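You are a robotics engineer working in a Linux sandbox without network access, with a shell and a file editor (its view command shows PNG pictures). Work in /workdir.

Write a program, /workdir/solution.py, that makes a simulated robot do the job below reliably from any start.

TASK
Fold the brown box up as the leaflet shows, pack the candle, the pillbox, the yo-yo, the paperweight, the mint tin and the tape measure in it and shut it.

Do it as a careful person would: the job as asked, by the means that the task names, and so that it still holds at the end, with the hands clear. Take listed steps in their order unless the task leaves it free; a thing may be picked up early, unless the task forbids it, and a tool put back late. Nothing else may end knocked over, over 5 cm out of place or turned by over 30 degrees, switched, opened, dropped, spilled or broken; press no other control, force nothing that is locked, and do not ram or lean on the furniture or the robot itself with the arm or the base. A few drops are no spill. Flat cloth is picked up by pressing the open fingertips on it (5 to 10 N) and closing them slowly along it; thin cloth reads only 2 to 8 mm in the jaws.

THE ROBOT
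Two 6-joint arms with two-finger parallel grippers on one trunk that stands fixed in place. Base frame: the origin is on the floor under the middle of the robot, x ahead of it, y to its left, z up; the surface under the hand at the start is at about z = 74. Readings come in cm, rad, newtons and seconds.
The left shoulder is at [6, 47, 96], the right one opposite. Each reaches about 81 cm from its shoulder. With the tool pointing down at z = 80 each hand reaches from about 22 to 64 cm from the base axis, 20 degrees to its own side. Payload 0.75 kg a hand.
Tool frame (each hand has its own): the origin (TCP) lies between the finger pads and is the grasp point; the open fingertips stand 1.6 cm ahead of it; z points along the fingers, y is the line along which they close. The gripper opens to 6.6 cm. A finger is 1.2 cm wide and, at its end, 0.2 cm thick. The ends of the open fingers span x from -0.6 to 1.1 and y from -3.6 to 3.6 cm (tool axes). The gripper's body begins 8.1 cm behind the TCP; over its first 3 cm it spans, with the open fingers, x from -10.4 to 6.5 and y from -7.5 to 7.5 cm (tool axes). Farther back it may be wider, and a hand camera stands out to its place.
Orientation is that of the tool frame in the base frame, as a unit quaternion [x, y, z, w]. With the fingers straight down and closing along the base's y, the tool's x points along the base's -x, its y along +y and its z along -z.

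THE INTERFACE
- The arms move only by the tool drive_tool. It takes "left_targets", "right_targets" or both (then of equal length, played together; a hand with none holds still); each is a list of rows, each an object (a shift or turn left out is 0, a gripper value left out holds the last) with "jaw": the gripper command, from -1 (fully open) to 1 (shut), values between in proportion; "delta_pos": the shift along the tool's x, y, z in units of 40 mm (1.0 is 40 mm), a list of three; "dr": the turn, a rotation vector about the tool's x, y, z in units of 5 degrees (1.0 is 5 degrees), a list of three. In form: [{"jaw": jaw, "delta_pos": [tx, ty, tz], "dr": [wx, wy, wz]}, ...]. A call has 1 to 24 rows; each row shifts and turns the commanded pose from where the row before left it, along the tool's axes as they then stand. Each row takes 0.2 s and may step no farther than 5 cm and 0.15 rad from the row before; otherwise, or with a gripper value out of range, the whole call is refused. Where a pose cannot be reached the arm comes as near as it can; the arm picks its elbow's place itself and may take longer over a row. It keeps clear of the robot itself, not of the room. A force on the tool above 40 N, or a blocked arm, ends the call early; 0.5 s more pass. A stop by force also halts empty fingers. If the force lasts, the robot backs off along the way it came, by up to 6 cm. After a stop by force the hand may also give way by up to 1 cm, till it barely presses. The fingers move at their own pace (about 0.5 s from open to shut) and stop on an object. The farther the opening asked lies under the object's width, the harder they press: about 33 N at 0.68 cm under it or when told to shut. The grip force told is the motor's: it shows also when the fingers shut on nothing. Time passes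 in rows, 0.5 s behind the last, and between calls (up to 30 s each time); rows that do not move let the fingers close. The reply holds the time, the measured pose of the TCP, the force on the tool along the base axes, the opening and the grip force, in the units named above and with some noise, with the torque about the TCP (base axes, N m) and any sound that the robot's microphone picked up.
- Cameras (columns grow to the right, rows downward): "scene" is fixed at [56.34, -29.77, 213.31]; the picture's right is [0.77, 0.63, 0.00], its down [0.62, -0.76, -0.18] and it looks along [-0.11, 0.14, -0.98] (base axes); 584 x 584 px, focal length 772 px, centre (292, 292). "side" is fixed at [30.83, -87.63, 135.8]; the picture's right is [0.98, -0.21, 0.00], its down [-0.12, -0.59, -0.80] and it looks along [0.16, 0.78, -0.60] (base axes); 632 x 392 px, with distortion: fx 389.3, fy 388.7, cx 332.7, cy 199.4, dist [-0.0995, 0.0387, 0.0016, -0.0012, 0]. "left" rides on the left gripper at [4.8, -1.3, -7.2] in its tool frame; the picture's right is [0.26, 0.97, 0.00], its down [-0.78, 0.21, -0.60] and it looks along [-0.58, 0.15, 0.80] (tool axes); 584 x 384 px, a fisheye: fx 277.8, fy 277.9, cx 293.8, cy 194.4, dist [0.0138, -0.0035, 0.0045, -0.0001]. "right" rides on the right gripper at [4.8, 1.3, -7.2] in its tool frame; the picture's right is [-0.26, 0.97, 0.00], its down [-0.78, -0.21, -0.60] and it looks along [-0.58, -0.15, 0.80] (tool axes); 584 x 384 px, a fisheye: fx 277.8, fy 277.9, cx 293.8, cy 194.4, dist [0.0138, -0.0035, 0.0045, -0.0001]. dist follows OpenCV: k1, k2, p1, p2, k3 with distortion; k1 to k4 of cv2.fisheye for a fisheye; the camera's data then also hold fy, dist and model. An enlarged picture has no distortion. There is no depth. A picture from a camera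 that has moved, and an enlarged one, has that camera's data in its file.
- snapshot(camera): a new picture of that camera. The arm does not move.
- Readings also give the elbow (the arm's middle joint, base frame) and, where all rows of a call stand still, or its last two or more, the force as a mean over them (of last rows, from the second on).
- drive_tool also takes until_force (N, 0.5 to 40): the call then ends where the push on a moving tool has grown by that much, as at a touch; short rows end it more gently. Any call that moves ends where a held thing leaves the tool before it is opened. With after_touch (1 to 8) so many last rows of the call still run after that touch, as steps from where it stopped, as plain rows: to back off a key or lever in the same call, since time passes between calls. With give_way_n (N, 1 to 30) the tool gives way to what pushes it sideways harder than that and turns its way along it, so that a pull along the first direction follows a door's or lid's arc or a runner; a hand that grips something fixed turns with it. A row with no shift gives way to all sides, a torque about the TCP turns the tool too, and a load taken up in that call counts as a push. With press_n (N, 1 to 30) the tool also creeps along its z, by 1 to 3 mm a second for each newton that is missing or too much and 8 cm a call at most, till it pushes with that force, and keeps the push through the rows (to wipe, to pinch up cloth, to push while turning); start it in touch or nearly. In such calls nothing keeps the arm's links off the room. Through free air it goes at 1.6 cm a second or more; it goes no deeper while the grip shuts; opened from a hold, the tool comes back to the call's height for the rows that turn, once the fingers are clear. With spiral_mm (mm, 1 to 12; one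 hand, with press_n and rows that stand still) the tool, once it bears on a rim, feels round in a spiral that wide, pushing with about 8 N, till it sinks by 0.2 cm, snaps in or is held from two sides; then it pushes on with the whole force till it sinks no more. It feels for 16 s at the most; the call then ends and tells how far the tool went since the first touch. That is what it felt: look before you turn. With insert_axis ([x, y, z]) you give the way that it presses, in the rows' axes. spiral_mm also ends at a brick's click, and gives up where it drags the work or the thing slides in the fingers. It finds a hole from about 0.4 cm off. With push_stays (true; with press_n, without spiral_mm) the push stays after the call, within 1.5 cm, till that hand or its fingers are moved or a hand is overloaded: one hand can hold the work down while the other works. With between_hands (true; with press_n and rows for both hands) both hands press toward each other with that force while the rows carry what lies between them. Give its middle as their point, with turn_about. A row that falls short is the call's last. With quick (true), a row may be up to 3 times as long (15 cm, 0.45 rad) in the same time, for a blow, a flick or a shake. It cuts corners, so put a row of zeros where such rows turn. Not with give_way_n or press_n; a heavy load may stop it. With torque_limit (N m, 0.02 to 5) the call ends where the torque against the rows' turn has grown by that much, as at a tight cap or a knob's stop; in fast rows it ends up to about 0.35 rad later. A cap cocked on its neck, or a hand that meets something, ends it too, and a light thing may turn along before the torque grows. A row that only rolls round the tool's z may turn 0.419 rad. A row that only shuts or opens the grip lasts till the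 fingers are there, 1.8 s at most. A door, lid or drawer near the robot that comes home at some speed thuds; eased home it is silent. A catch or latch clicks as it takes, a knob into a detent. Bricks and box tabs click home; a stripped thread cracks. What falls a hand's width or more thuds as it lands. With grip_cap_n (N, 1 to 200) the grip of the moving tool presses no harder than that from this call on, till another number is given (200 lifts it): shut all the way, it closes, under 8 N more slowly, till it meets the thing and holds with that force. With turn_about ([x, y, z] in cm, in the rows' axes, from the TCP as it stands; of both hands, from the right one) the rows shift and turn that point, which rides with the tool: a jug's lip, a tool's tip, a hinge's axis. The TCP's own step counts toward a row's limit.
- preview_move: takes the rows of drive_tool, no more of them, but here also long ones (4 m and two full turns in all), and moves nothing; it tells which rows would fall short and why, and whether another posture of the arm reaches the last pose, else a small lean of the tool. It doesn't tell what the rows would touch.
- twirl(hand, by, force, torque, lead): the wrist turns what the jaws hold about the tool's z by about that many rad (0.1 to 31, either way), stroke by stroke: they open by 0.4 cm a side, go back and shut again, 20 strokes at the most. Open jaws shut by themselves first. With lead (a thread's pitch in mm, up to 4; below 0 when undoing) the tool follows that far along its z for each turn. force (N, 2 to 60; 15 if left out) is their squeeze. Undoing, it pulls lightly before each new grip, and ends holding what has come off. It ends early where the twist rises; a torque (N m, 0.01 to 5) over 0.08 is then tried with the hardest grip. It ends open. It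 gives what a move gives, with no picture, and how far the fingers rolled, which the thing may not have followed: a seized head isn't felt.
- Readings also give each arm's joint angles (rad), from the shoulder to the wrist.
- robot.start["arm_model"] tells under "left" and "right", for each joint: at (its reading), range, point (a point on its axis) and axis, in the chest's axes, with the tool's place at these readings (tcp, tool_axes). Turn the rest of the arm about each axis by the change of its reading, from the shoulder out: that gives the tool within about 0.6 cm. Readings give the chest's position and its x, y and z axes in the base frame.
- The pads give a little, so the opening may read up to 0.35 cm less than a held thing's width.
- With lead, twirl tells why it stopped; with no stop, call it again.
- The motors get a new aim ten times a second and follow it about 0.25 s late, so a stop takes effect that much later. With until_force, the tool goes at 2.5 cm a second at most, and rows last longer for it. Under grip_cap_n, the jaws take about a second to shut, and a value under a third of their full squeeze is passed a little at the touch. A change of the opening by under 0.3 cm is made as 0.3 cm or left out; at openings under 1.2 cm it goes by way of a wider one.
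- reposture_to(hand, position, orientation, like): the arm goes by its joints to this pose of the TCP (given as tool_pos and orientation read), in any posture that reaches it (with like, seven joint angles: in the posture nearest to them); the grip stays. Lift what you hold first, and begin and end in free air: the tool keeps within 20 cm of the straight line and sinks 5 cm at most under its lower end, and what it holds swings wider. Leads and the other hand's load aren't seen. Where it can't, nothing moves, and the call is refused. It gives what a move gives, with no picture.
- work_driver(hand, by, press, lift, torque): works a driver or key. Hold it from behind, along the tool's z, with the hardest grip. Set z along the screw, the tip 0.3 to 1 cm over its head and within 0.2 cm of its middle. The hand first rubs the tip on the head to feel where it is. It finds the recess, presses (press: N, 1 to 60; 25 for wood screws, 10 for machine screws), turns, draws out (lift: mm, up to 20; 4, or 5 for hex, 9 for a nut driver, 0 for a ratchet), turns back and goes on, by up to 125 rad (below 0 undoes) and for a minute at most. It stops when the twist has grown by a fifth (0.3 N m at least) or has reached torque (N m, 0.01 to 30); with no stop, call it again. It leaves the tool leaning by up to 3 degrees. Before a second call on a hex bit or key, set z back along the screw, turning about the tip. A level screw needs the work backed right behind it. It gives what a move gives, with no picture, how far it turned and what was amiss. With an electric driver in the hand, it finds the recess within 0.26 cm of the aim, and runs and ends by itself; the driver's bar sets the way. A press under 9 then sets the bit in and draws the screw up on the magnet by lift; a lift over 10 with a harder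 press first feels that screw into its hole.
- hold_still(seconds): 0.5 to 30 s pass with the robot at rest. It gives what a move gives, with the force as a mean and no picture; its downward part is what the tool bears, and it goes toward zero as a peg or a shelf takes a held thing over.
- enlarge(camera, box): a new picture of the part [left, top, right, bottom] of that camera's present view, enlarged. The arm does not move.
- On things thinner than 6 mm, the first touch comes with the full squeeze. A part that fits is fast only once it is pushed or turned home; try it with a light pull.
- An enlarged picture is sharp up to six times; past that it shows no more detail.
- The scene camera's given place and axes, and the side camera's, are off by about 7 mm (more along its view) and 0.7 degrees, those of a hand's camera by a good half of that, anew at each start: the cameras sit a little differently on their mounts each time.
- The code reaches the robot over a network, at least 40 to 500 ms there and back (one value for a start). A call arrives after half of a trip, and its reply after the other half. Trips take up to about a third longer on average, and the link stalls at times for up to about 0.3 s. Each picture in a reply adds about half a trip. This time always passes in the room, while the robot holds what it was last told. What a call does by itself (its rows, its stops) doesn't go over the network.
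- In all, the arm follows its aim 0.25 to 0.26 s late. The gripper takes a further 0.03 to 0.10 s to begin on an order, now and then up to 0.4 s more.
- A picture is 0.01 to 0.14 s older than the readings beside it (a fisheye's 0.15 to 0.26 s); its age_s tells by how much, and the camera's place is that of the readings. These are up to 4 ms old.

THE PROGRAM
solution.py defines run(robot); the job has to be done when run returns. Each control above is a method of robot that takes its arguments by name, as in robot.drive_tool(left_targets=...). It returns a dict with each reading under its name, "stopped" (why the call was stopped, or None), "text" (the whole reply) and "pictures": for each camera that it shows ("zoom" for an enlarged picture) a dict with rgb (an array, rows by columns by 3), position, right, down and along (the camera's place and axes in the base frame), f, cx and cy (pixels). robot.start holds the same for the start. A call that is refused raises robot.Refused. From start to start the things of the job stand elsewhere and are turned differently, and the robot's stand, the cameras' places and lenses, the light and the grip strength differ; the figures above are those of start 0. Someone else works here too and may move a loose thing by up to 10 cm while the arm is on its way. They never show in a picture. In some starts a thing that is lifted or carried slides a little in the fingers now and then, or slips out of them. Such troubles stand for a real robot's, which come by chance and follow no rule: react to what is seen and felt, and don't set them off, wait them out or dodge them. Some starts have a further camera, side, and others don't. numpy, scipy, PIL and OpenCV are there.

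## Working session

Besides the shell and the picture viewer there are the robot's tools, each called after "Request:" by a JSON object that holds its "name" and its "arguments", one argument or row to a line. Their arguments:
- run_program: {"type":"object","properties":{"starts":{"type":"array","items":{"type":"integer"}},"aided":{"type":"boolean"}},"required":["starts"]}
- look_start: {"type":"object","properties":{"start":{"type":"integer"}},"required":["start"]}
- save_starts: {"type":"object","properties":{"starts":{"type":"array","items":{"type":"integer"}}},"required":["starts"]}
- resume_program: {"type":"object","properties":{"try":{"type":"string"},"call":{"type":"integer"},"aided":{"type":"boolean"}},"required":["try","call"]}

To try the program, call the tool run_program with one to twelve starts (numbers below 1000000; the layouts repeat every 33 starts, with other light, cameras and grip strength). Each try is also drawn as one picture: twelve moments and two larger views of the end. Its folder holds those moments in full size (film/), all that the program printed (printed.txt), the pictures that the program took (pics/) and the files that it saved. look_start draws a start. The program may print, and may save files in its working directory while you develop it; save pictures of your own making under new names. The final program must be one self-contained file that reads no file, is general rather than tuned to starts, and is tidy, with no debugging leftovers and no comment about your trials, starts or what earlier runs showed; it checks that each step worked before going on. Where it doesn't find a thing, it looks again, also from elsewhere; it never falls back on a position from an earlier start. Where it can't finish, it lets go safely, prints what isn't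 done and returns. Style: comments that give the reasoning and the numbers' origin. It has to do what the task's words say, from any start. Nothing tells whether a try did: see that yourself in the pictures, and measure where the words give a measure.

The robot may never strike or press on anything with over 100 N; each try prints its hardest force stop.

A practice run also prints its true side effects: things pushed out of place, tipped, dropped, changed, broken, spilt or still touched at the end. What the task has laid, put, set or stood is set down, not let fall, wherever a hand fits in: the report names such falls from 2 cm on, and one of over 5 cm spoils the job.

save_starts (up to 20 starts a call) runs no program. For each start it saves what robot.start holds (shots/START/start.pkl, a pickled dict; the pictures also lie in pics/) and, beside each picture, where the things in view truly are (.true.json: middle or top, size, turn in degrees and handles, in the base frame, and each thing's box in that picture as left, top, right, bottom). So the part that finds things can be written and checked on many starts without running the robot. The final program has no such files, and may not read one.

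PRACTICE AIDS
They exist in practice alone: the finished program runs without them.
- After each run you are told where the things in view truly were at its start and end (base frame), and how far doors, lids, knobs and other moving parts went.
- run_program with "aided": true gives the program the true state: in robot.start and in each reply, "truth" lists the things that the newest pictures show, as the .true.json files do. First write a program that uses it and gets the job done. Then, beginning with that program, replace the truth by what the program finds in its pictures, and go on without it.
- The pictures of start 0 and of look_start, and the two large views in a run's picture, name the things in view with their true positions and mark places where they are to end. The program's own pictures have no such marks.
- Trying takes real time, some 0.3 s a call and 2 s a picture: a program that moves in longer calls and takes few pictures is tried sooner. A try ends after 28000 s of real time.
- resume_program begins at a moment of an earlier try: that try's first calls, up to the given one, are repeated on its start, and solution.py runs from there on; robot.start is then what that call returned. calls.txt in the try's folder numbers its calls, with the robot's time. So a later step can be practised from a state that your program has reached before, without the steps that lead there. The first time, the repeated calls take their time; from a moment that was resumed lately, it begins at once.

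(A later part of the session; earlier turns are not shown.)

```bash
cd /workdir; for s in 152 153 154 155 156 157 158 159 160 176 183 184; do echo "== $s clicks $(grep -c click runs/104_start$s/out.txt)"; grep -E "Stopped|Giving|STOP|Traceback|glance|slid|thud|out of reach|\?" runs/104_start$s/out.txt | cut -c1-170; done; cat runs/104_start159/out.txt | sed -n '/rolling/,/far wing/p;/packing/,$p'
```

```text
== 152 clicks 1
   STOP 215 row 2 (right hand): the held thing left the tool; the comma
   STOP 422 row 3 (right hand): the held thing left the tool; the comma
   STOP 468 row 3 (right hand): the held thing left the tool; the comma
   STOP 508 row 5 (right hand): the held thing left the tool; the comma
   STOP 509 row 1 (right hand): the held thing left the tool; the comma
   STOP 512 row 3 (right hand): the held thing left the tool; the comma
   STOP 750 row 2 (left hand): the held thing left the tool; the comman
   STOP 968 row 2 (right hand): the held thing left the tool; the comma
   STOP 991 row 2 (right hand): the held thing left the tool; the comma
   STOP 1146 row 2 (right hand): the held thing left the tool; the comma
Stopped (the candle is not where it was); looking again.
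   STOP 1473 row 2 (left hand): the held thing left the tool; the comman
Stopped (the held thing left the tool); looking again.
== 153 clicks 1
   STOP 307 row 3 (right hand): the held thing left the tool; the comma
   STOP 512 row 3 (right hand): the held thing left the tool; the comma
   STOP 620 row 2 (right hand): the held thing left the tool; the comma
   STOP 695 row 2 (right hand): the held thing left the tool; the comma
   STOP 740 row 2 (right hand): the held thing left the tool; the comma
   STOP 1097 row 4 (right hand): the held thing left the tool; the comma
Stopped (the held thing left the tool); looking again.
== 154 clicks 1
   STOP 120 row 1 (right hand): the force on the tool passed its limit 
Stopped (the force on the tool passed its limit at 40 N); looking again.
   STOP 161 row 5 (right hand): the force on the tool passed its limit 
Stopped (the force on the tool passed its limit at 40 N); looking again.
   STOP 305 row 3 (right hand): the held thing left the tool; the comma
   STOP 325 row 1 (right hand): the held thing left the tool; the comma
   STOP 557 row 1 (left hand): the held thing left the tool; the comman
   STOP 559 row 1 (left hand): the held thing left the tool; the comman
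   STOP 707 row 2 (right hand): the held thing left the tool; the comma
   STOP 760 row 2 (right hand): the held thing left the tool; the comma
   STOP 840 row 2 (right hand): the held thing left the tool; the comma
== 155 clicks 1
   STOP 241 row 2 (right hand): the held thing left the tool; the comma
   STOP 404 row 3 (right hand): the held thing left the tool; the comma
   STOP 457 row 1 (left hand): the held thing left the tool; the comman
   STOP 459 row 1 (left hand): the held thing left the tool; the comman
   STOP 462 row 1 (left hand): the held thing left the tool; the comman
   STOP 464 row 1 (left hand): the held thing left the tool; the comman
   STOP 466 row 2 (left hand): the held thing left the tool; the comman
   STOP 471 row 6 (left hand): the held thing left the tool; the comman
   STOP 705 row 2 (right hand): the held thing left the tool; the comma
   STOP 793 row 2 (right hand): the held thing left the tool; the comma
Stopped (the grip on the tape measure is amiss); looking again.
== 156 clicks 1
   STOP 148 row 5 (right hand): the held thing left the tool; the comma
   STOP 150 row 3 (right hand): the force on the tool passed its limit 
Stopped (the force on the tool passed its limit at 40 N); looking again.
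   STOP 208 row 3 (right hand): the held thing left the tool; the comma
   STOP 591 row 2 (right hand): the held thing left the tool; the comma
   STOP 635 row 2 (right hand): the held thing left the tool; the comma
== 157 clicks 1
   STOP 133 row 2 (right hand): the held thing left the tool; the comma
   STOP 231 row 2 (right hand): the held thing left the tool; the comma
   STOP 472 row 1 (left hand): the held thing left the tool; the comman
   STOP 553 row 2 (right hand): the held thing left the tool; the comma
   STOP 612 row 2 (right hand): the held thing left the tool; the comma
   STOP 657 row 2 (right hand): the held thing left the tool; the comma
   glance 682 [ 0.03 -1.22] 0.09858843256747729
Stopped (the box has moved); looking again.
== 158 clicks 1
   STOP 172 row 2 (right hand): the held thing left the tool; the comma
   STOP 271 row 2 (right hand): the held thing left the tool; the comma
   STOP 505 row 3 (right hand): the held thing left the tool; the comma
   STOP 571 row 1 (left hand): the held thing left the tool; the comman
   STOP 703 row 3 (right hand): the force on the tool passed its limit 
Stopped (the force on the tool passed its limit at 40 N); looking again.
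   STOP 745 row 2 (right hand): the held thing left the tool; the comma
   STOP 765 row 5 (right hand): the force on the tool passed its limit 
Stopped (the force on the tool passed its limit at 40 N); looking again.
   STOP 811 row 2 (right hand): the held thing left the tool; the comma
== 159 clicks 1
   STOP 178 row 2 (right hand): the held thing left the tool; the comma
   STOP 280 row 3 (right hand): the held thing left the tool; the comma
   STOP 490 row 5 (left hand): the held thing left the tool; the comman
   STOP 527 row 2 (right hand): the held thing left the tool; the comma
   STOP 651 row 2 (right hand): the held thing left the tool; the comma
Stopped (the grip on the tape measure is amiss); looking again.
== 160 clicks 1
   STOP 119 row 2 (right hand): the held thing left the tool; the comma
   STOP 500 row 1 (left hand): the held thing left the tool; the comman
   STOP 501 row 1 (left hand): the held thing left the tool; the comman
   STOP 502 row 1 (left hand): the held thing left the tool; the comman
   STOP 654 row 2 (right hand): the held thing left the tool; the comma
== 176 clicks 1
   STOP 111 row 2 (right hand): the force on the tool passed its limit 
Stopped (the force on the tool passed its limit at 40 N); looking again.
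   STOP 134 row 2 (right hand): the held thing left the tool; the comma
   STOP 155 row 5 (right hand): the held thing left the tool; the comma
   STOP 343 row 2 (right hand): the held thing left the tool; the comma
   STOP 407 row 1 (left hand): the held thing left the tool; the comman
   STOP 451 row 2 (right hand): the held thing left the tool; the comma
   STOP 508 row 2 (right hand): the held thing left the tool; the comma
   STOP 554 row 2 (right hand): the held thing left the tool; the comma
== 183 clicks 1
   STOP 149 row 2 (right hand): the held thing left the tool; the comma
   STOP 167 row 5 (right hand): the held thing left the tool; the comma
   STOP 227 row 3 (right hand): the held thing left the tool; the comma
   STOP 415 row 3 (right hand): the held thing left the tool; the comma
   STOP 612 row 2 (right hand): the held thing left the tool; the comma
   STOP 669 row 2 (right hand): the held thing left the tool; the comma
   STOP 718 row 2 (right hand): the held thing left the tool; the comma
   STOP 822 row 3 (left hand): the held thing left the tool; the comman
Stopped (the held thing left the tool); looking again.
== 184 clicks 1
   STOP 134 row 2 (right hand): the held thing left the tool; the comma
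   STOP 154 row 5 (right hand): the force on the tool passed its limit 
Stopped (the force on the tool passed its limit at 40 N); looking again.
   STOP 155 row 2 (right hand): the held thing left the tool; the comma
   STOP 275 row 3 (right hand): the held thing left the tool; the comma
   STOP 319 row 2 (right hand): the held thing left the tool; the comma
   STOP 676 row 3 (right hand): the held thing left the tool; the comma
   STOP 795 row 2 (right hand): the held thing left the tool; the comma
   STOP 814 row 5 (right hand): the force on the tool passed its limit 
Stopped (the force on the tool passed its limit at 40 N); looking again.
   STOP 880 row 2 (right hand): the held thing left the tool; the comma
STEP 454 rolling the inner wall into its slots
  carry to [ 40. -10.] 0.0
  look 468 t816 [39.8 -9.7] 0 F26 fs82 ffe76
   STOP 490 row 5 (left hand): the held thing left the tool; the comman
    503 heard: click, click
  look 509 t891 [39.9 -9.7] 0 F90
STEP 509 folding the far wing
STEP 726 packing the candle, the pillbox, the yo-yo, the paperweight, the mint tin, the tape measure
  carry to [ 39. -11.] 8.0
  look 737 t1326 [ 38.8 -10.9] 8 
  things cand pill yo-y pape mint tape
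  move 739 candle left [36.3 35.5] -> [32.   1.8] pitch 5 
     seen [0. 0.] w 4.47
  look 760 t1370 [ 38.8 -10.9] 8 
  things cand pill yo-y pape mint tape
  move 762 candle right [31.8  2. ] -> [ 33.3 -14.7] pitch 0 packs
     seen [ 0.13 -0.13] w 4.47
  look 784 t1415 [ 38.8 -10.9] 8 
  things cand[-6.1 -3. ] pill yo-y pape mint tape
  move 785 pillbox left [35.  26.6] -> [30.2  3.9] pitch 0 
     seen [0. 0.] w 3.76
  look 807 t1455 [ 38.8 -10.9] 8 
  things cand[-6.1 -3. ] pill yo-y pape mint tape
  move 809 pillbox right [29.9  3.7] -> [31.9 -8.7] pitch 0 packs
     seen [ 0.   -0.12] w 3.78
  look 831 t1500 [ 38.8 -10.9] 8 
  things cand[-6.1 -3. ] pill[-6.4  3.1] yo-y pape mint tape
  move 832 yo-yo left [45.4 34.2] -> [32.1  1.8] pitch 0 
     seen [-0.12  0.  ] w 4.86
  look 854 t1544 [ 38.8 -10.9] 8 
  things cand[-6.1 -3. ] pill[-6.4  3.1] yo-y pape mint tape
  move 856 yo-yo right [31.8  2.2] -> [ 39.  -14.8] pitch 0 packs
     seen [ 0.   -0.12] w 4.82
  look 877 t1588 [ 38.8 -10.9] 8 
  things cand[-6.1 -3. ] pill[-6.4  3.1] yo-y[-0.1 -3.8] pape mint tape
  move 878 paperweight left [44.1 25.3] -> [30.2  4.1] pitch 0 
     seen [-0.12  0.  ] w 4.47
  look 898 t1628 [ 38.8 -10.9] 8 
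  things cand[-6.1 -3. ] pill[-6.4  3.1] yo-y[-0.  -3.8] pape mint tape
  move 900 paperweight right [30.  4.] -> [37.7 -8.1] pitch 0 packs
     seen [-0.12 -0.12] w 4.47
  look 921 t1673 [ 38.8 -10.9] 8 
  things cand[-6.1 -3. ] pill[-6.4  3.1] yo-y[-0.1 -3.8] pape[-0.8  2.7] mint tape
  move 922 mint tin left [54.2 32.8] -> [32.1  1.8] pitch 0 
     seen [0. 0.] w 4.14
  look 944 t1718 [ 38.8 -10.9] 8 
  things cand[-6.1 -3. ] pill[-6.4  3.1] yo-y[-0.1 -3.8] pape[-0.8  2.7] mint tape
  move 946 mint tin right [32.  2.] -> [ 44.6 -13.4] pitch 0 packs
     seen [ 0.13 -0.25] w 4.14
  look 968 t1765 [ 38.8 -10.9] 8 
  things cand[-6.1 -3. ] pill[-6.4  3.1] yo-y[-0.  -3.8] pape[-0.8  2.7] mint[ 5.4 -3.1] tape
  move 969 tape measure left [52.9 24. ] -> [30.   1.8] pitch 0 
Stopped (the grip on the tape measure is amiss); looking again.
  look 984 t1791 [ 38.8 -10.9] 8 
  things cand[-6.1 -3. ] pill[-6.4  3.1] yo-y[-0.  -3.8] pape[-0.8  2.7] mint[ 5.4 -3.1] tape
  move 987 tape measure left [52.9 24.1] -> [31.8  3.8] pitch 0 
     seen [0.12 0.25] w 4.84
  look 1009 t1840 [ 38.8 -10.9] 8 
  things cand[-6.1 -3. ] pill[-6.4  3.1] yo-y[-0.  -3.8] pape[-0.8  2.7] mint[ 5.4 -3.1] tape
  move 1011 tape measure right [31.7  4. ] -> [43.6 -7.3] pitch 0 packs
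     seen [ 0.25 -0.12] w 4.82
  look 1034 t1889 [ 38.8 -10.9] 8 
  things cand[-6.1 -3. ] pill[-6.4  3.1] yo-y[-0.  -3.8] pape[-0.8  2.7] mint[ 5.4 -3.1] tape[5.3 3. ]
  look 1037 t1889 [ 38.8 -10.9] 8 
STEP 1037 shutting the lid
   way l (1, -4) 0.9
  look 1074 t2002 [ 38.8 -11.2] 8 B88
```

View /workdir/runs/104_start159/film.png

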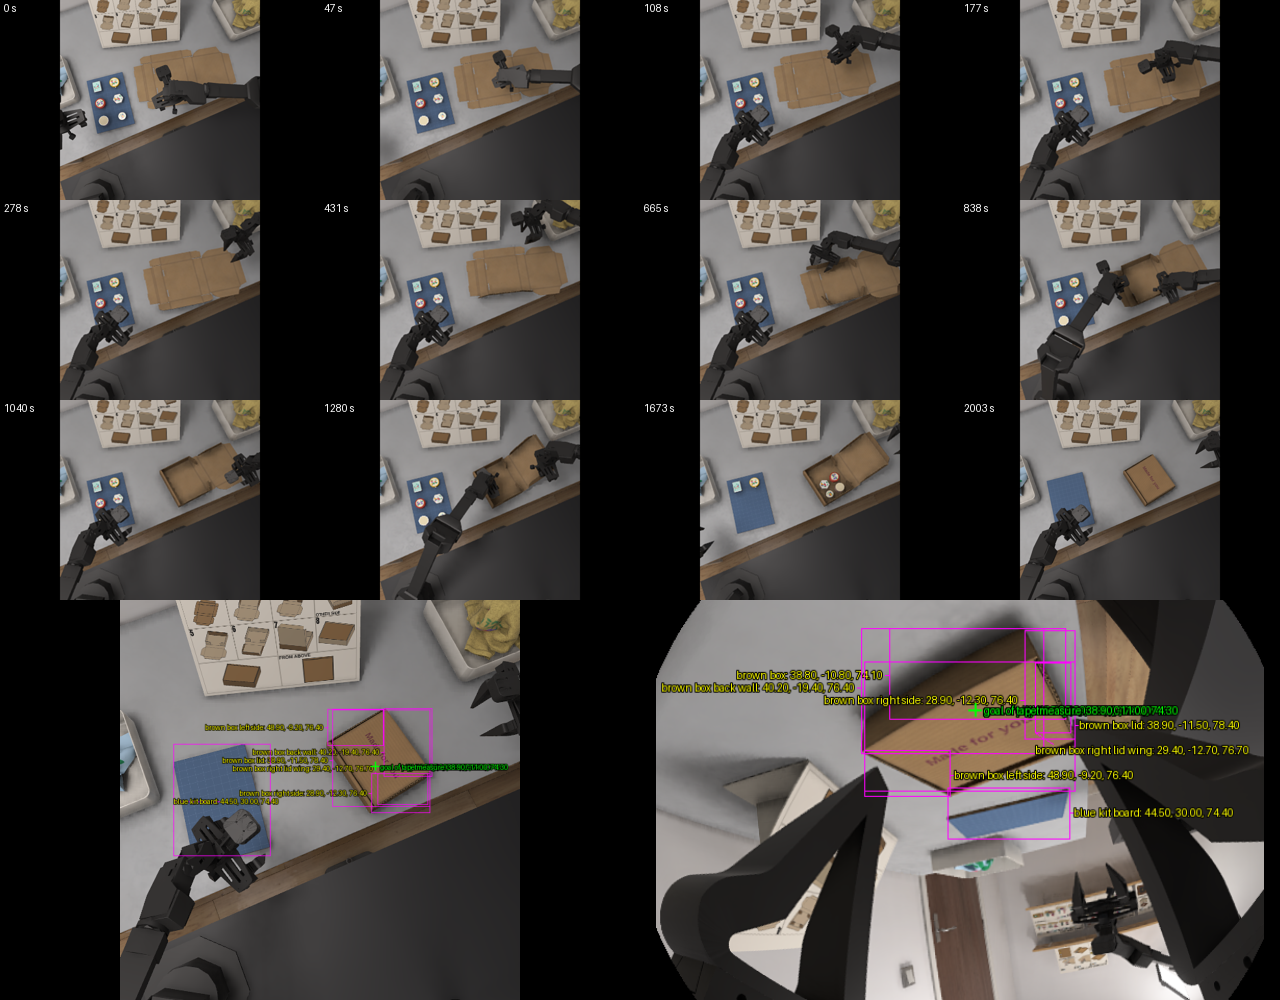

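```bash
cd /workdir; grep -v "STOP\|things\|seen" runs/104_start152/out.txt | cut -c1-130
```

```text
survey 2 board 546 [44. 28.] hidden 0  t 8.8
cal right 7 [-0.16 -0.32  1.15  0.62 -3.72 -0.41] [ 0.56 -0.14 -0.41] t 55.0
  look 41 t65 [44.1 -0.8] -2 
cal left 14 [ 0.43 -0.2   0.31 -0.78 -3.56 -1.57] [0.53 0.05 0.08] t 108.3
  look 76 t114 [44.2 -0.9] -2 
STEP 76 folding the near side
  carry to [ 41. -12.] -2.0040398208101897
  look 93 t147 [ 41.1 -11.6] -1 
  look 115 t188 [ 40.  -11.7] 0 ns3
   way r (1, 0, 45) 0.3
  look 137 t229 [ 38.6 -12. ] 1 ns9
  carry to [41. -8.] 1.1745070420617099
  look 154 t260 [41.2 -8.1] 1 ns1
  look 179 t306 [39.8 -8.2] 2 ns3
  carry to [41. -8.] 2.2812968035879932
  look 196 t336 [40.8 -8.1] 2 
  look 221 t385 [41.3 -8. ] 2 ns22
   way r (1, -18) 1.3
  look 241 t422 [44.1 -8.2] 0 ns44
  carry to [ 40. -10.] 0.15952412954636191
  look 258 t455 [40.3 -9.8] 4 
   way r (1, -10) 1.2
  look 279 t493 [41.1 -9.9] 3 ns81
STEP 279 folding the far side
  carry to [ 40. -10.] -4.0
  look 292 t520 [39.9 -9.9] -4 
   way r (-1, 10, 45) 1.6
  look 314 t565 [40.6 -9.8] -4 fs0
   way r (-1, 10, 45) 0.9
  look 336 t611 [42.2 -9.7] -5 fs0
  carry to [ 41. -10.] -8.0
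  look 348 t637 [40.7 -9.9] -8 
   way r (-1, 10, 45) 1.9
  look 370 t683 [42.4 -9.8] -8 fs0
  carry to [ 42. -10.] -12.0
  look 382 t709 [41.8 -9.9] -12 
   way r (-1, 10, 45) 1.8
  look 406 t757 [ 42.5 -10.1] -12 fs15
   way r (-1, 10) 2.9
  look 428 t799 [ 40.7 -10.2] -12 fs22
  look 450 t845 [ 39.9 -10.2] -11 fs15
   way r (-1, 10, 45) 2.6
  look 474 t893 [ 38.7 -10.1] -8 fs21
  look 494 t933 [ 37.  -10.1] -7 fs42
  look 518 t980 [33.6 -9.8] -5 fs70
  carry to [ 40. -10.] -4.0
  look 530 t1011 [ 39.6 -10.3] -4 fs74
  look 552 t1050 [ 35.9 -11.4] 2 fs80 ns79
STEP 552 turning the near front ear in
  carry to [ 40. -12.] -4.0
  look 563 t1079 [ 39.8 -12.2] -4 
   way r (4, 24, 1) 0.6
  look 584 t1117 [ 39.6 -12.1] -4 ns76 nfe64
STEP 584 turning the near back ear in
   way r (4, 24, -1) 0.9
  look 603 t1153 [ 37.4 -12. ] -2 ns64 nbe68
STEP 603 turning the far back ear in
   way r (0, 24, -1) 1.7
  look 625 t1197 [ 37.7 -11.9] -2 fs75 fbe63
STEP 625 turning the far front ear in
  carry to [ 36. -16.] -4.0
  look 636 t1227 [ 35.8 -16.1] -4 fs83
  look 657 t1267 [ 36.1 -16.2] -4 fs78 ffe62
STEP 657 folding the wall top
  look 681 t1321 [ 36.3 -14.8] -4 T3
  look 701 t1368 [ 36.1 -15.9] -3 T3
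STEP 701 raising the front wall
   way l (-26, 0) 1.4
  look 722 t1417 [ 36.2 -15.9] -3 F28 T36 fs74 ffe67
STEP 722 rolling the inner wall into its slots
  carry to [ 40. -11.] 0.0
  look 733 t1452 [ 39.7 -11.1] 0 fs82 ffe79 nfe67
   way l -6 1.3
   way l (10, -1) 2.8
    764 heard: click, click
  look 773 t1532 [ 39.8 -10.9] 1 F90 nbe64
STEP 773 folding the far wing
   way r (-1, -10, 45) 2.1
  look 796 t1579 [ 40.5 -11. ] 1 fw0 nbe60
   way r (-1, -10, 45) 2.0
  look 818 t1622 [ 42.  -10.8] 1 fw0
  carry to [ 42. -11.] -4.0
  look 831 t1656 [ 41.6 -11. ] -4 
   way r (-1, -10, 45) 2.6
  look 853 t1696 [ 42.3 -11.1] -3 fw0
   way r (-1, -10, 45) 2.5
  look 876 t1741 [ 43.2 -11.3] -2 fw0
  carry to [ 42. -11.] -4.0
  look 889 t1775 [ 41.7 -11. ] -4 
   way r (-1, -10, 45) 2.6
  look 911 t1816 [ 41.6 -10.8] -6 fw3
   way r (-1, -10, 45) 2.9
  look 932 t1857 [ 41.4 -10.6] -9 fw6
   way r (-1, -10, 45) 3.2
  look 954 t1899 [ 41.1 -10.3] -11 fw9
  look 973 t1938 [40.3 -9.9] -14 fw38
  look 996 t1978 [39.2 -9.2] -18 fw86
  look 1015 t2010 [39.  -9.1] -18 fw98
STEP 1015 folding the near wing
  carry to [39. -9.] 4.0
  look 1028 t2044 [38.7 -8.9] 4 fbe63 nbe61
  look 1047 t2078 [37.9 -9.1] 3 nbe65 nw0
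   way r (1, 0, 45) 0.1
  look 1068 t2116 [36.7 -9.5] 1 nw0
  carry to [39. -9.] 4.0
  look 1080 t2148 [38.6 -9.1] 4 
  look 1103 t2189 [38.4 -9.1] 4 nw15
  look 1126 t2233 [39.1 -9. ] 4 nbe66 nw93
STEP 1126 folding the tuck
  look 1151 t2278 [39.4 -8.7] 4 K22
  look 1172 t2316 [39. -6.] 4 K72
STEP 1172 squaring the back ears
  look 1203 t2387 [39.1 -6. ] 4 fbe88 nbe84
STEP 1203 raising the back wall
   way r near 2.8
  look 1224 t2446 [39.1 -6.2] 3 B27 K76 fbe75 nbe78
STEP 1224 packing the candle, the pillbox, the yo-yo, the paperweight, the mint tin, the tape measure
  carry to [ 39. -11.] 8.0
  look 1236 t2476 [ 38.8 -11. ] 8 K72 fbe88 nbe87
  move 1238 candle left [34.8 31.8] -> [32.1  1.8] pitch 5 
Stopped (the candle is not where it was); looking again.
  look 1247 t2498 [ 38.8 -11. ] 8 fbe98 nbe91
  move 1249 candle left [34.2 28.8] -> [32.   1.8] pitch 5 
  look 1269 t2545 [ 38.8 -11. ] 8 nbe87
  move 1271 candle right [31.7  2. ] -> [ 33.3 -15.1] pitch 0 packs
  look 1295 t2596 [ 38.8 -11. ] 8 nbe91
  move 1296 pillbox left [35.2 22.8] -> [30.2  3.8] pitch 0 
  look 1318 t2640 [ 38.8 -11. ] 8 
  move 1320 pillbox right [29.9  3.9] -> [32.6 -8.4] pitch 0 packs
  look 1343 t2690 [ 38.8 -10.9] 7 
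  move 1344 pillbox right [32.2 -7.8] -> [32.5 -8.6] pitch 15 packs
  look 1366 t2734 [ 38.8 -10.9] 7 
  move 1367 yo-yo left [43.9 32.2] -> [32.   1.8] pitch 0 
  look 1388 t2779 [ 38.8 -10.9] 7 nbe87
  move 1390 yo-yo right [31.6  1.9] -> [ 38.5 -14.8] pitch 0 packs
  look 1413 t2829 [ 38.8 -10.9] 7 
  move 1414 paperweight left [44.2 23.2] -> [30.   3.8] pitch 0 
  look 1436 t2875 [ 38.8 -10.9] 7 nbe91
  move 1438 paperweight right [29.6  3.9] -> [37.4 -8.1] pitch 0 packs
  look 1462 t2927 [ 38.8 -10.9] 7 fbe92 nbe87
  move 1463 mint tin left [52.8 32.7] -> [30.2  4. ] pitch 0 
Stopped (the held thing left the tool); looking again.
  look 1479 t2959 [ 38.8 -10.9] 7 
  move 1482 mint tin left [52.7 32.9] -> [30.2  4. ] pitch 0 
  look 1504 t3011 [ 38.8 -10.9] 7 
  move 1506 mint tin right [30.   4.2] -> [ 45.1 -13.3] pitch 0 packs
  look 1530 t3064 [ 38.8 -10.9] 7 nbe91
  move 1531 tape measure left [53.2 23.7] -> [30.1  4.2] pitch 0 
  look 1552 t3110 [ 38.8 -10.9] 7 nbe87
  move 1554 tape measure right [29.4  3.8] -> [44.1 -7.2] pitch 0 packs
  look 1576 t3161 [ 38.8 -10.8] 8 nbe91
  look 1579 t3161 [ 38.8 -10.8] 8 
STEP 1579 shutting the lid
   way l (1, -4) 0.9
  look 1615 t3282 [ 38.5 -10.6] 8 B87 K92 fbe104 fw82 nbe100 nw80
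```

```bash
cd /workdir; cat s/e_fit.py
```

```text
# ------------------------------------------------------------------------------- fitting the box to pictures

class Lines:
    """The lines of the box that a camera should see, and how strongly its picture shows them."""

    def __init__(self, camera, box, panels=None):
        points, along = box.lines()
        wanted = np.tile((EDGE_HINGE == 0) | (box.edge_angles() > 25), 2)
        if panels is not None:
            wanted &= np.tile(np.isin(EDGE_PANEL, panels), 2)
        index = np.flatnonzero(wanted & ~camera.misses(points))
        sight = points[index] - camera.p
        index = index[box.cast(camera.p, unit(sight))[0] > np.linalg.norm(sight, axis=1) - 0.1]
        pixels = camera.project(points[index])
        tangent = unit(camera.project(points[index] + 0.02 * along[index]) - pixels + 1e-9)
        normal = tangent[:, ::-1] * (1, -1)
        # Card on one side only makes an outline, known by its colour; any other line is a change of shade.
        either_side = pixels[:, None] + normal[:, None] * vec(-2.5, -0.4, 0.4, 2.5)[:, None]
        card = box.cast(camera.p, camera.rays(either_side))[1] >= 0
        polarity = card[:, 1].astype(int) - card[:, 2]
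        keep = np.where(polarity == 0, card[:, 0] & card[:, 3], (card[:, 0] != card[:, 3]) & camera.on_table(pixels))
        self.camera, self.index, self.polarity = camera, index[keep], polarity[keep]
        self.pixels, self.tangent, self.normal = pixels[keep], tangent[keep], normal[keep]
        # An edge that is seen end-on crowds its samples on a few pixels, and each of them tells so much less.
        self.length = np.linalg.norm(np.cross(along[self.index], unit(points[self.index] - camera.p)), axis=1)

    def strength(self, radius):
        """Offsets across the lines, and at each of them the step in the picture; 1 is a clear edge."""
        offsets = np.arange(-radius - 1.5, radius + 1.6, 0.5)
        if not len(self.index):
            return offsets[3:-3], np.zeros((0, len(offsets) - 6))
        across = self.pixels[:, None] + self.normal[:, None] * offsets[:, None]
        profile = np.mean([sample(self.camera.features, across + k * self.tangent[:, None], np.nan)
                           for k in (-1.5, 0, 1.5)], 0)
        step = np.nan_to_num(profile[:, :-6] - profile[:, 6:])
        polarity = self.polarity[:, None]
        return offsets[3:-3], np.where(polarity, polarity * step[..., 0] / 0.3, abs(step[..., 1]) / 0.25)

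    def nearest(self, radius):
        """For each line the offset of the nearest clear edge, and whether there is one."""
        offsets, strength = self.strength(radius)
        best = (np.minimum(strength, 0.8) * np.exp(-0.5 * (offsets / radius) ** 2) + 0.1 * strength).argmax(1)
        peak = strength[np.arange(len(best)), best]
        weights = np.clip(strength - peak[:, None] / 2, 0, None) * (abs(offsets - offsets[best][:, None]) <= 2)
        return (weights * offsets).sum(1) / (weights.sum(1) + 1e-9), peak > 0.35

    def support(self, radius=1.5):
        """How well each line is borne out, from 0 to 1."""
        return np.clip(self.strength(radius)[1].max(1), 0, 1)

    def score(self):
        """Lines that lie on edges count for the shape, the more the closer; the others count against it."""
        offsets, strength = self.strength(3)
        close = (np.clip(strength, 0, 1) * np.exp(-0.5 * (offsets / 2.5) ** 2)).max(1) + 0.1 * np.tanh(strength[:, 6])
        # A change of shade is more easily found by chance than an outline, so it has to be clearer and counts less.
        return (np.where(self.polarity, close - 0.4, 0.7 * (close - 0.47)) * self.length).sum()


class Fit(NamedTuple):
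    box: Box
    camera: Camera
    count: int              # outline samples in view
    share: float            # of them, those that the picture bears out
    certainty: np.ndarray   # inverse covariance of the camera's shift and turn


def fit_edges(camera, box, radii, box_play=(0, 0), camera_play=(0, 0), panels=None):
    """Adjust box and camera till the model's lines lie on the picture's edges.

    Edges are sought within each of `radii` pixels in turn. A play is how far place (cm) and turn (degrees)
    may be off; 0 holds them fixed."""
    play = np.r_[[camera_play[0]] * 3, [np.radians(camera_play[1])] * 3, [box_play[0]] * 2, box_play[1]]
    free = np.flatnonzero(play)

    def state(x):
        return (camera.placed(camera.p + x[:3], spin(x[3:6]) @ camera.R),
                box.moved(box.origin + vec(*x[6:8], 0), box.yaw + x[8]))

    def across(x, lines):
        seen_by, shape = state(x)
        return (seen_by.project(shape.lines()[0][lines.index]) * lines.normal).sum(1)

    x, certainty = np.zeros(len(play)), np.eye(len(free))
    for radius in radii:
        lines = Lines(*state(x), panels)
        offset, found = lines.nearest(radius)
        trust = found * np.where(lines.polarity, 1.0, 0.5 if radius < 5 else 0.0)
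        here = across(x, lines)
        slope = np.array([across(x + 0.001 * k, lines) - here for k in np.diag(play)[free]]).T / 0.001
        step, spread = np.zeros(len(free)), max(0.5, radius / 5)
        for _ in range(4):
            # Neighbouring samples err alike, so about six of them count as one.
            weight = trust / (spread ** 2 + (slope @ step - offset) ** 2) / 6
            certainty = slope.T @ (slope * weight[:, None]) + np.eye(len(free))
            step = np.linalg.solve(certainty, slope.T @ (weight * offset) - x[free] / play[free])
        x[free] += step * play[free]
    lines = Lines(*state(x))
    borne = lines.support(1.0)[lines.polarity != 0] > 0.45
    return Fit(*state(x)[::-1], len(borne), borne.sum() / max(len(borne), 1),
               (certainty / np.outer(play[free], play[free]))[:6, :6])


def carried_by(hinge):
    """The panels that turn with this hinge."""
    family = [hinge]
    for name in HINGES:
        if PANELS[name].parent in family:
            family.append(name)
    return [NAMES.index(name) for name in family]


def likeliest(cameras, shapes, hinge, lead=0):
    """Of several shapes that differ in what a hinge carries, the one whose lines the pictures show best.

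    The last shape gets a `lead` in score, where the hands have felt it to be so."""
    # An unfolded ear lies in line with a wall's outline; unless that counts too, the ear takes the credit for it.
    panels = carried_by("floor" if hinge.endswith(" ear") else hinge)
    return max(shapes, key=lambda shape: sum(Lines(camera, shape, panels).score() for camera in cameras)
               + lead * (shape is shapes[-1]))


def shapes_of(box, hinge):
    """The shapes to choose from when a hinge may stand anywhere."""
    if hinge == "front wall":
        # The strip bends at its top crease first, and at the inner one when that is square. Unless it is
        # rolled round the ears, it springs well back from upright.
        return [box.folded({hinge: wall, "wall top": min(bend, 88), "inner wall": max(bend - 88, 0)})
                for wall in range(0, 73, 6) for bend in range(0, 133, 12)] + [box.folded(ROLLED)]
    if hinge == "back wall":
        # Both creases spring back by half unless the tuck holds them; one that is unbroken stays flat.
        sprung = [(wall, lid) for wall in range(0, 55, 3) for lid in range(0, 49, 6) if lid < wall + 10]
        held = [(wall, lid) for wall in (84, 87, 90) for lid in range(66, 94, 6)]
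        return [box.folded({hinge: wall, "lid": lid}) for wall, lid in sprung + held
                if box.angles["lid"] > 4 or not lid]
    # A crease that was bent well never lies flat again. An ear may stand outward, having been pressed on the
    # flat card while its side wall was bent over.
    least = -36 if hinge.endswith(" ear") and box.angles[hinge] < 20 else max(0.5 * box.angles[hinge] - 14, 0)
    return [box.folded({hinge: angle}) for angle in range(-36, 112, 3) if angle >= least]


def place_box(scene, box, panels=None):
    """The box's place in a scene picture, given about how it is folded and turned."""
    rough = find_box(scene, box, np.arange(-12, 13, 3))[0]
    anew = fit_edges(scene, rough, (14, 9, 6, 4, 3), box_play=(1.5, 3), panels=panels)
    # Where the arms hide much, a wrong place can match the silhouette; the old place then fits the lines better.
    unmoved = fit_edges(scene, box, (4, 3), box_play=(0.5, 1), panels=panels)
    return max(anew, unmoved, key=lambda fit: Lines(scene, fit.box, panels).score())


def read_box(scene, slant, box, hinges):
    """The box's place and folds, starting from what they were; `hinges` may have changed a lot.

    From above, a flap that lies flat looks like one that is raised by 25 degrees; the hand camera's slanting
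    view tells them apart."""
    def cameras():
        return scene, fit_edges(slant, box, (6, 4, 3), camera_play=(0.25, 0.5)).camera

    if "back wall" in hinges and box.angles["lid"] > 4:
        # A lid that was pushed over is shut or has sprung back; the two are so unlike that each is placed by
        # itself. A sprung lid stands so high that a few degrees shift it far, so only the tray tells the place.
        tray = place_box(scene, box.folded(SPRUNG), sorted(set(range(len(NAMES))) - set(carried_by("back wall")))).box
        box = likeliest([scene], shapes_of(tray, "back wall") + [place_box(scene, box.folded(SHUT)).box], "floor")
    else:
        box = place_box(scene, box).box
    # A rolled wall shows few lines of its own, yet one that has sprung open outscores it by more than this.
    lead = 20 * ("front wall" in hinges and box.has(ROLLED))
    for _ in range(2 * bool(hinges)):       # a wrong shape is misplaced, and a misplaced box is misread
        for hinge in hinges:
            box = likeliest(cameras(), shapes_of(box, hinge), hinge, lead)
        box = fit_edges(scene, box, (9, 6, 4, 3), box_play=(1, 2)).box
    if "back wall" in hinges and box.angles["lid"] > 60:
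        for _ in range(2):      # the slanting view is set anew by the first choice
            box = likeliest(cameras(), [box] + [box.folded({**TUCKED, "lid": k}) for k in range(76, 93, 4)], "floor")
    both = cameras()
    for changes in ((0, 4, -4, 8, -8, 12, -12), (0, 1.5, -1.5)):    # a crease's friction lets it rest so far apart
        for hinge in box.loose_hinges():
            box = likeliest(both, [box.folded({hinge: box.angles[hinge] + k}) for k in changes], hinge)
    return fit_edges(scene, box, (3, 2, 2), box_play=(0.5, 1))


# --------------------------------------------------------------------------------------------- calibration

class Sighting(NamedTuple):
    """A hand camera's pose as the readings give it, and as found from the blank's outline."""
    hand: str
    q: np.ndarray
    given: Pose
    found: Pose
    weight: np.ndarray


def true_camera(hand, q, given, zero, mount):
    read, true = forward(hand, q), forward(hand, q + zero)
    return Pose(true.p + true.R @ (read.R.T @ (given.p - read.p) + mount[:3]),
                true.R @ spin(mount[3:]) @ read.R.T @ given.R)


def sighting_of(hand, q, given, fit):
    # The gears' backlash adds about 0.06 cm and 0.004 rad to what the picture leaves open.
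    covariance = np.linalg.inv(fit.certainty) + np.diag([0.06 ** 2] * 3 + [0.004 ** 2] * 3)
    return Sighting(hand, q, given, Pose(fit.camera.p, fit.camera.R), np.linalg.cholesky(np.linalg.inv(covariance)).T)


def calibrate(arms, sightings, pivot):
    """Find the joints' zero errors and the cameras' mounts that explain the sightings.

    The blank's place is known from the scene camera only, so all that was found from it may be off by a shift
    and a turn on the table; the function that puts this right is returned."""
    # How far each may be off: arm joints, wrist joints, the mount's place and turn; then that shift and turn.
    play = np.r_[np.tile(np.repeat([0.015, 0.04, 0.6, 0.01], 3), 2), 2, 2, 2]
    first = {arm.hand: 12 * k for k, arm in enumerate(arms)}

    def put_right(pose, x):
        return pose.turned(turn(UP, x[26]), pivot).shifted(vec(*x[24:26], 0))

    def errors(scaled):
        x, gaps = scaled * play, [scaled]
        for seen in sightings:
            model = true_camera(seen.hand, seen.q, seen.given, *x[first[seen.hand]:][:12].reshape(2, 6))
            found = put_right(seen.found, x)
            gaps.append(seen.weight @ np.r_[model.p - found.p, rotation_vector(model.R @ found.R.T)])
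        return np.concatenate(gaps)

    guess = np.r_[np.ravel([(arm.zero, arm.mount) for arm in arms]), 0, 0, 0]
    best = least_squares(errors, guess / play, loss="soft_l1", f_scale=2, ftol=1e-3).x * play
    for arm in arms:
        arm.zero, arm.mount = best[first[arm.hand]:][:12].reshape(2, 6)
        arm.stand()
    return lambda pose: put_right(pose, best)
```

```bash
cd /workdir; cat w/t34.py; python3 w/t34.py 104 102 | cut -c1-260
```

```text
import re,glob,sys,collections
tot=collections.defaultdict(list)
for d in sorted(sum((glob.glob(f'/workdir/runs/{k}_start*') for k in sys.argv[1:]),[])):
    out=open(d+'/out.txt').read(); line=d.split('_')[-1]
    for m in re.finditer(r'STEP (\d+) folding the ([a-z ]+)\n(.*?)(?=STEP|\Z)',out,re.S):
        h=m[2]; key={'tuck':'K','wall top':'T'}.get(h) or ''.join(w[0] for w in h.split())
        seq=[]; prev=''
        for l in m[3].split('\n'):
            if l.startswith('  look') and not prev.startswith('  carry'):
                a=re.search(rf'\b{key}(-?\d+)',l); seq.append(a[1] if a else '?')
            if l.startswith(('  look','  carry')): prev=l
        line+=f' | {key} '+','.join(seq); tot[key].append(len(seq))
    print(line)
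for k,v in tot.items(): print(k,sorted(collections.Counter(v).items()))
start131 | ns 3,6,24,76,77 | fs 14,21,51,78 | T 14 | fw 12,93 | nw 20,86,89,98 | K 12,75
start133 | ns 15,39,78 | fs 14,75,80 | T 18 | fw 12,48,86,93 | nw 15,92 | K 21,72
start137 | ns 15,36,76,78 | fs 14,21,33,75,78 | T 14 | fw 14,90 | nw 21,92 | K 9,74
start138 | ns 20,80 | fs 15,24,81 | T 12 | fw 10,44,88,96 | nw 0,12,92 | K 30,66
start139 | ns 13,36,76,75,84 | fs 9,15,81 | T 3,9 | fw 14,52,93 | nw 16,92 | K 18,72
start141 | fs 0,24,57,69,78 | ns 0,18,24,78 | T 9 | fw 15,33,86,94 | nw 12,90 | K 18,72
start143 | fs 0,3,12,16,75,80 | ns 0,0,0,8,8,6,20,30,80 | T 6 | fw 0,0,3,8,10,15,16,16,16,15,15,15,15,10
start144 | fs 6,22,80 | ns 21,80 | T 15 | fw 9,32,52,90 | nw 0,16,88,94 | K 34,34,64
start146 | fs 15,21,78 | ns 14,40,82 | T 8,15 | fw 10,16,50,93 | nw 20,90 | K 10,72
start147 | ns 15,38,75,73,72,84 | fs 16,15,72,80 | T 15 | fw 15,21,88,96 | nw 18,90 | K 24,72
start150 | ns 20,39,82 | fs 23,33,76,80 | T 16 | fw 14,78,93 | nw 4,92 | K 27,24,72
start151 | ns 9,34,87 | fs 8,21,66,76,80 | T 15
start152 | ns 3,9,3,22,44,81 | fs 0,0,0,15,22,15,21,42,70,80 | T 3,3 | fw 0,0,0,0,3,6,9,38,86,98 | nw 0,0,15,93 | K 22,72
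start153 | ns 3,3,26,75,78 | fs 10,24,75,81 | T 18 | fw 15,88,96 | nw 24,92 | K 22,69
start154 | ns 0,2,38,63,76,80 | fs 0,3,15,16,78 | T 10,10 | fw 0,8,16,16,39,84,93 | nw 20,92 | K 15,16,40,66
start155 | fs 3,15,42,84 | ns 3,14,80 | T 15 | fw 8,93 | nw 0,0,0,12,10,12,21,88,92 | K 8,12,72
start156 | ns 12,40,84 | fs 3,24,78 | T 0,15 | fw 12,33,84,94 | nw 0,15,96 | K 22,86
start157 | fs 21,18,72,80 | ns 15,33,76,83 | T 10,15 | fw 16,40,86,94 | nw 30,92 | K 18,19,64
start158 | ns 18,39,76,81 | fs 12,24,24,42,75,78 | T 20 | fw 10,18,38,86,93 | nw 24,52,92 | K 21,72
start159 | ns 0,4,18,75,77 | fs 15,30,84 | T 14 | fw 16,86,96 | nw 20,92 | K 32,65
start160 | ns 10,36,76,82 | fs 6,18,40,75,80 | T 16,20 | fw 12,90 | nw 21,92 | K 22,69
start176 | fs 10,36,80 | ns 7,80 | T 12 | fw 14,93 | nw 27,92 | K 22,72
start183 | ns 13,39,86 | fs 9,24,74,75,80 | T 9 | fw 8,24,34,87,94 | nw 0,93 | K 18,66
start184 | ns 14,34,75,76 | fs 0,0,24,39,75,78 | T 9 | fw 0,0,3,20,88,96 | nw 0,0,9,36,88,94 | K 15,68
ns [(2, 3), (3, 7), (4, 6), (5, 4), (6, 3), (9, 1)]
fs [(3, 8), (4, 6), (5, 6), (6, 3), (10, 1)]
T [(1, 17), (2, 7)]
fw [(2, 5), (3, 4), (4, 8), (5, 2), (6, 1), (7, 1), (10, 1), (14, 1)]
nw [(2, 14), (3, 3), (4, 3), (6, 1), (9, 1)]
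K [(2, 17), (3, 4), (4, 1)]
```

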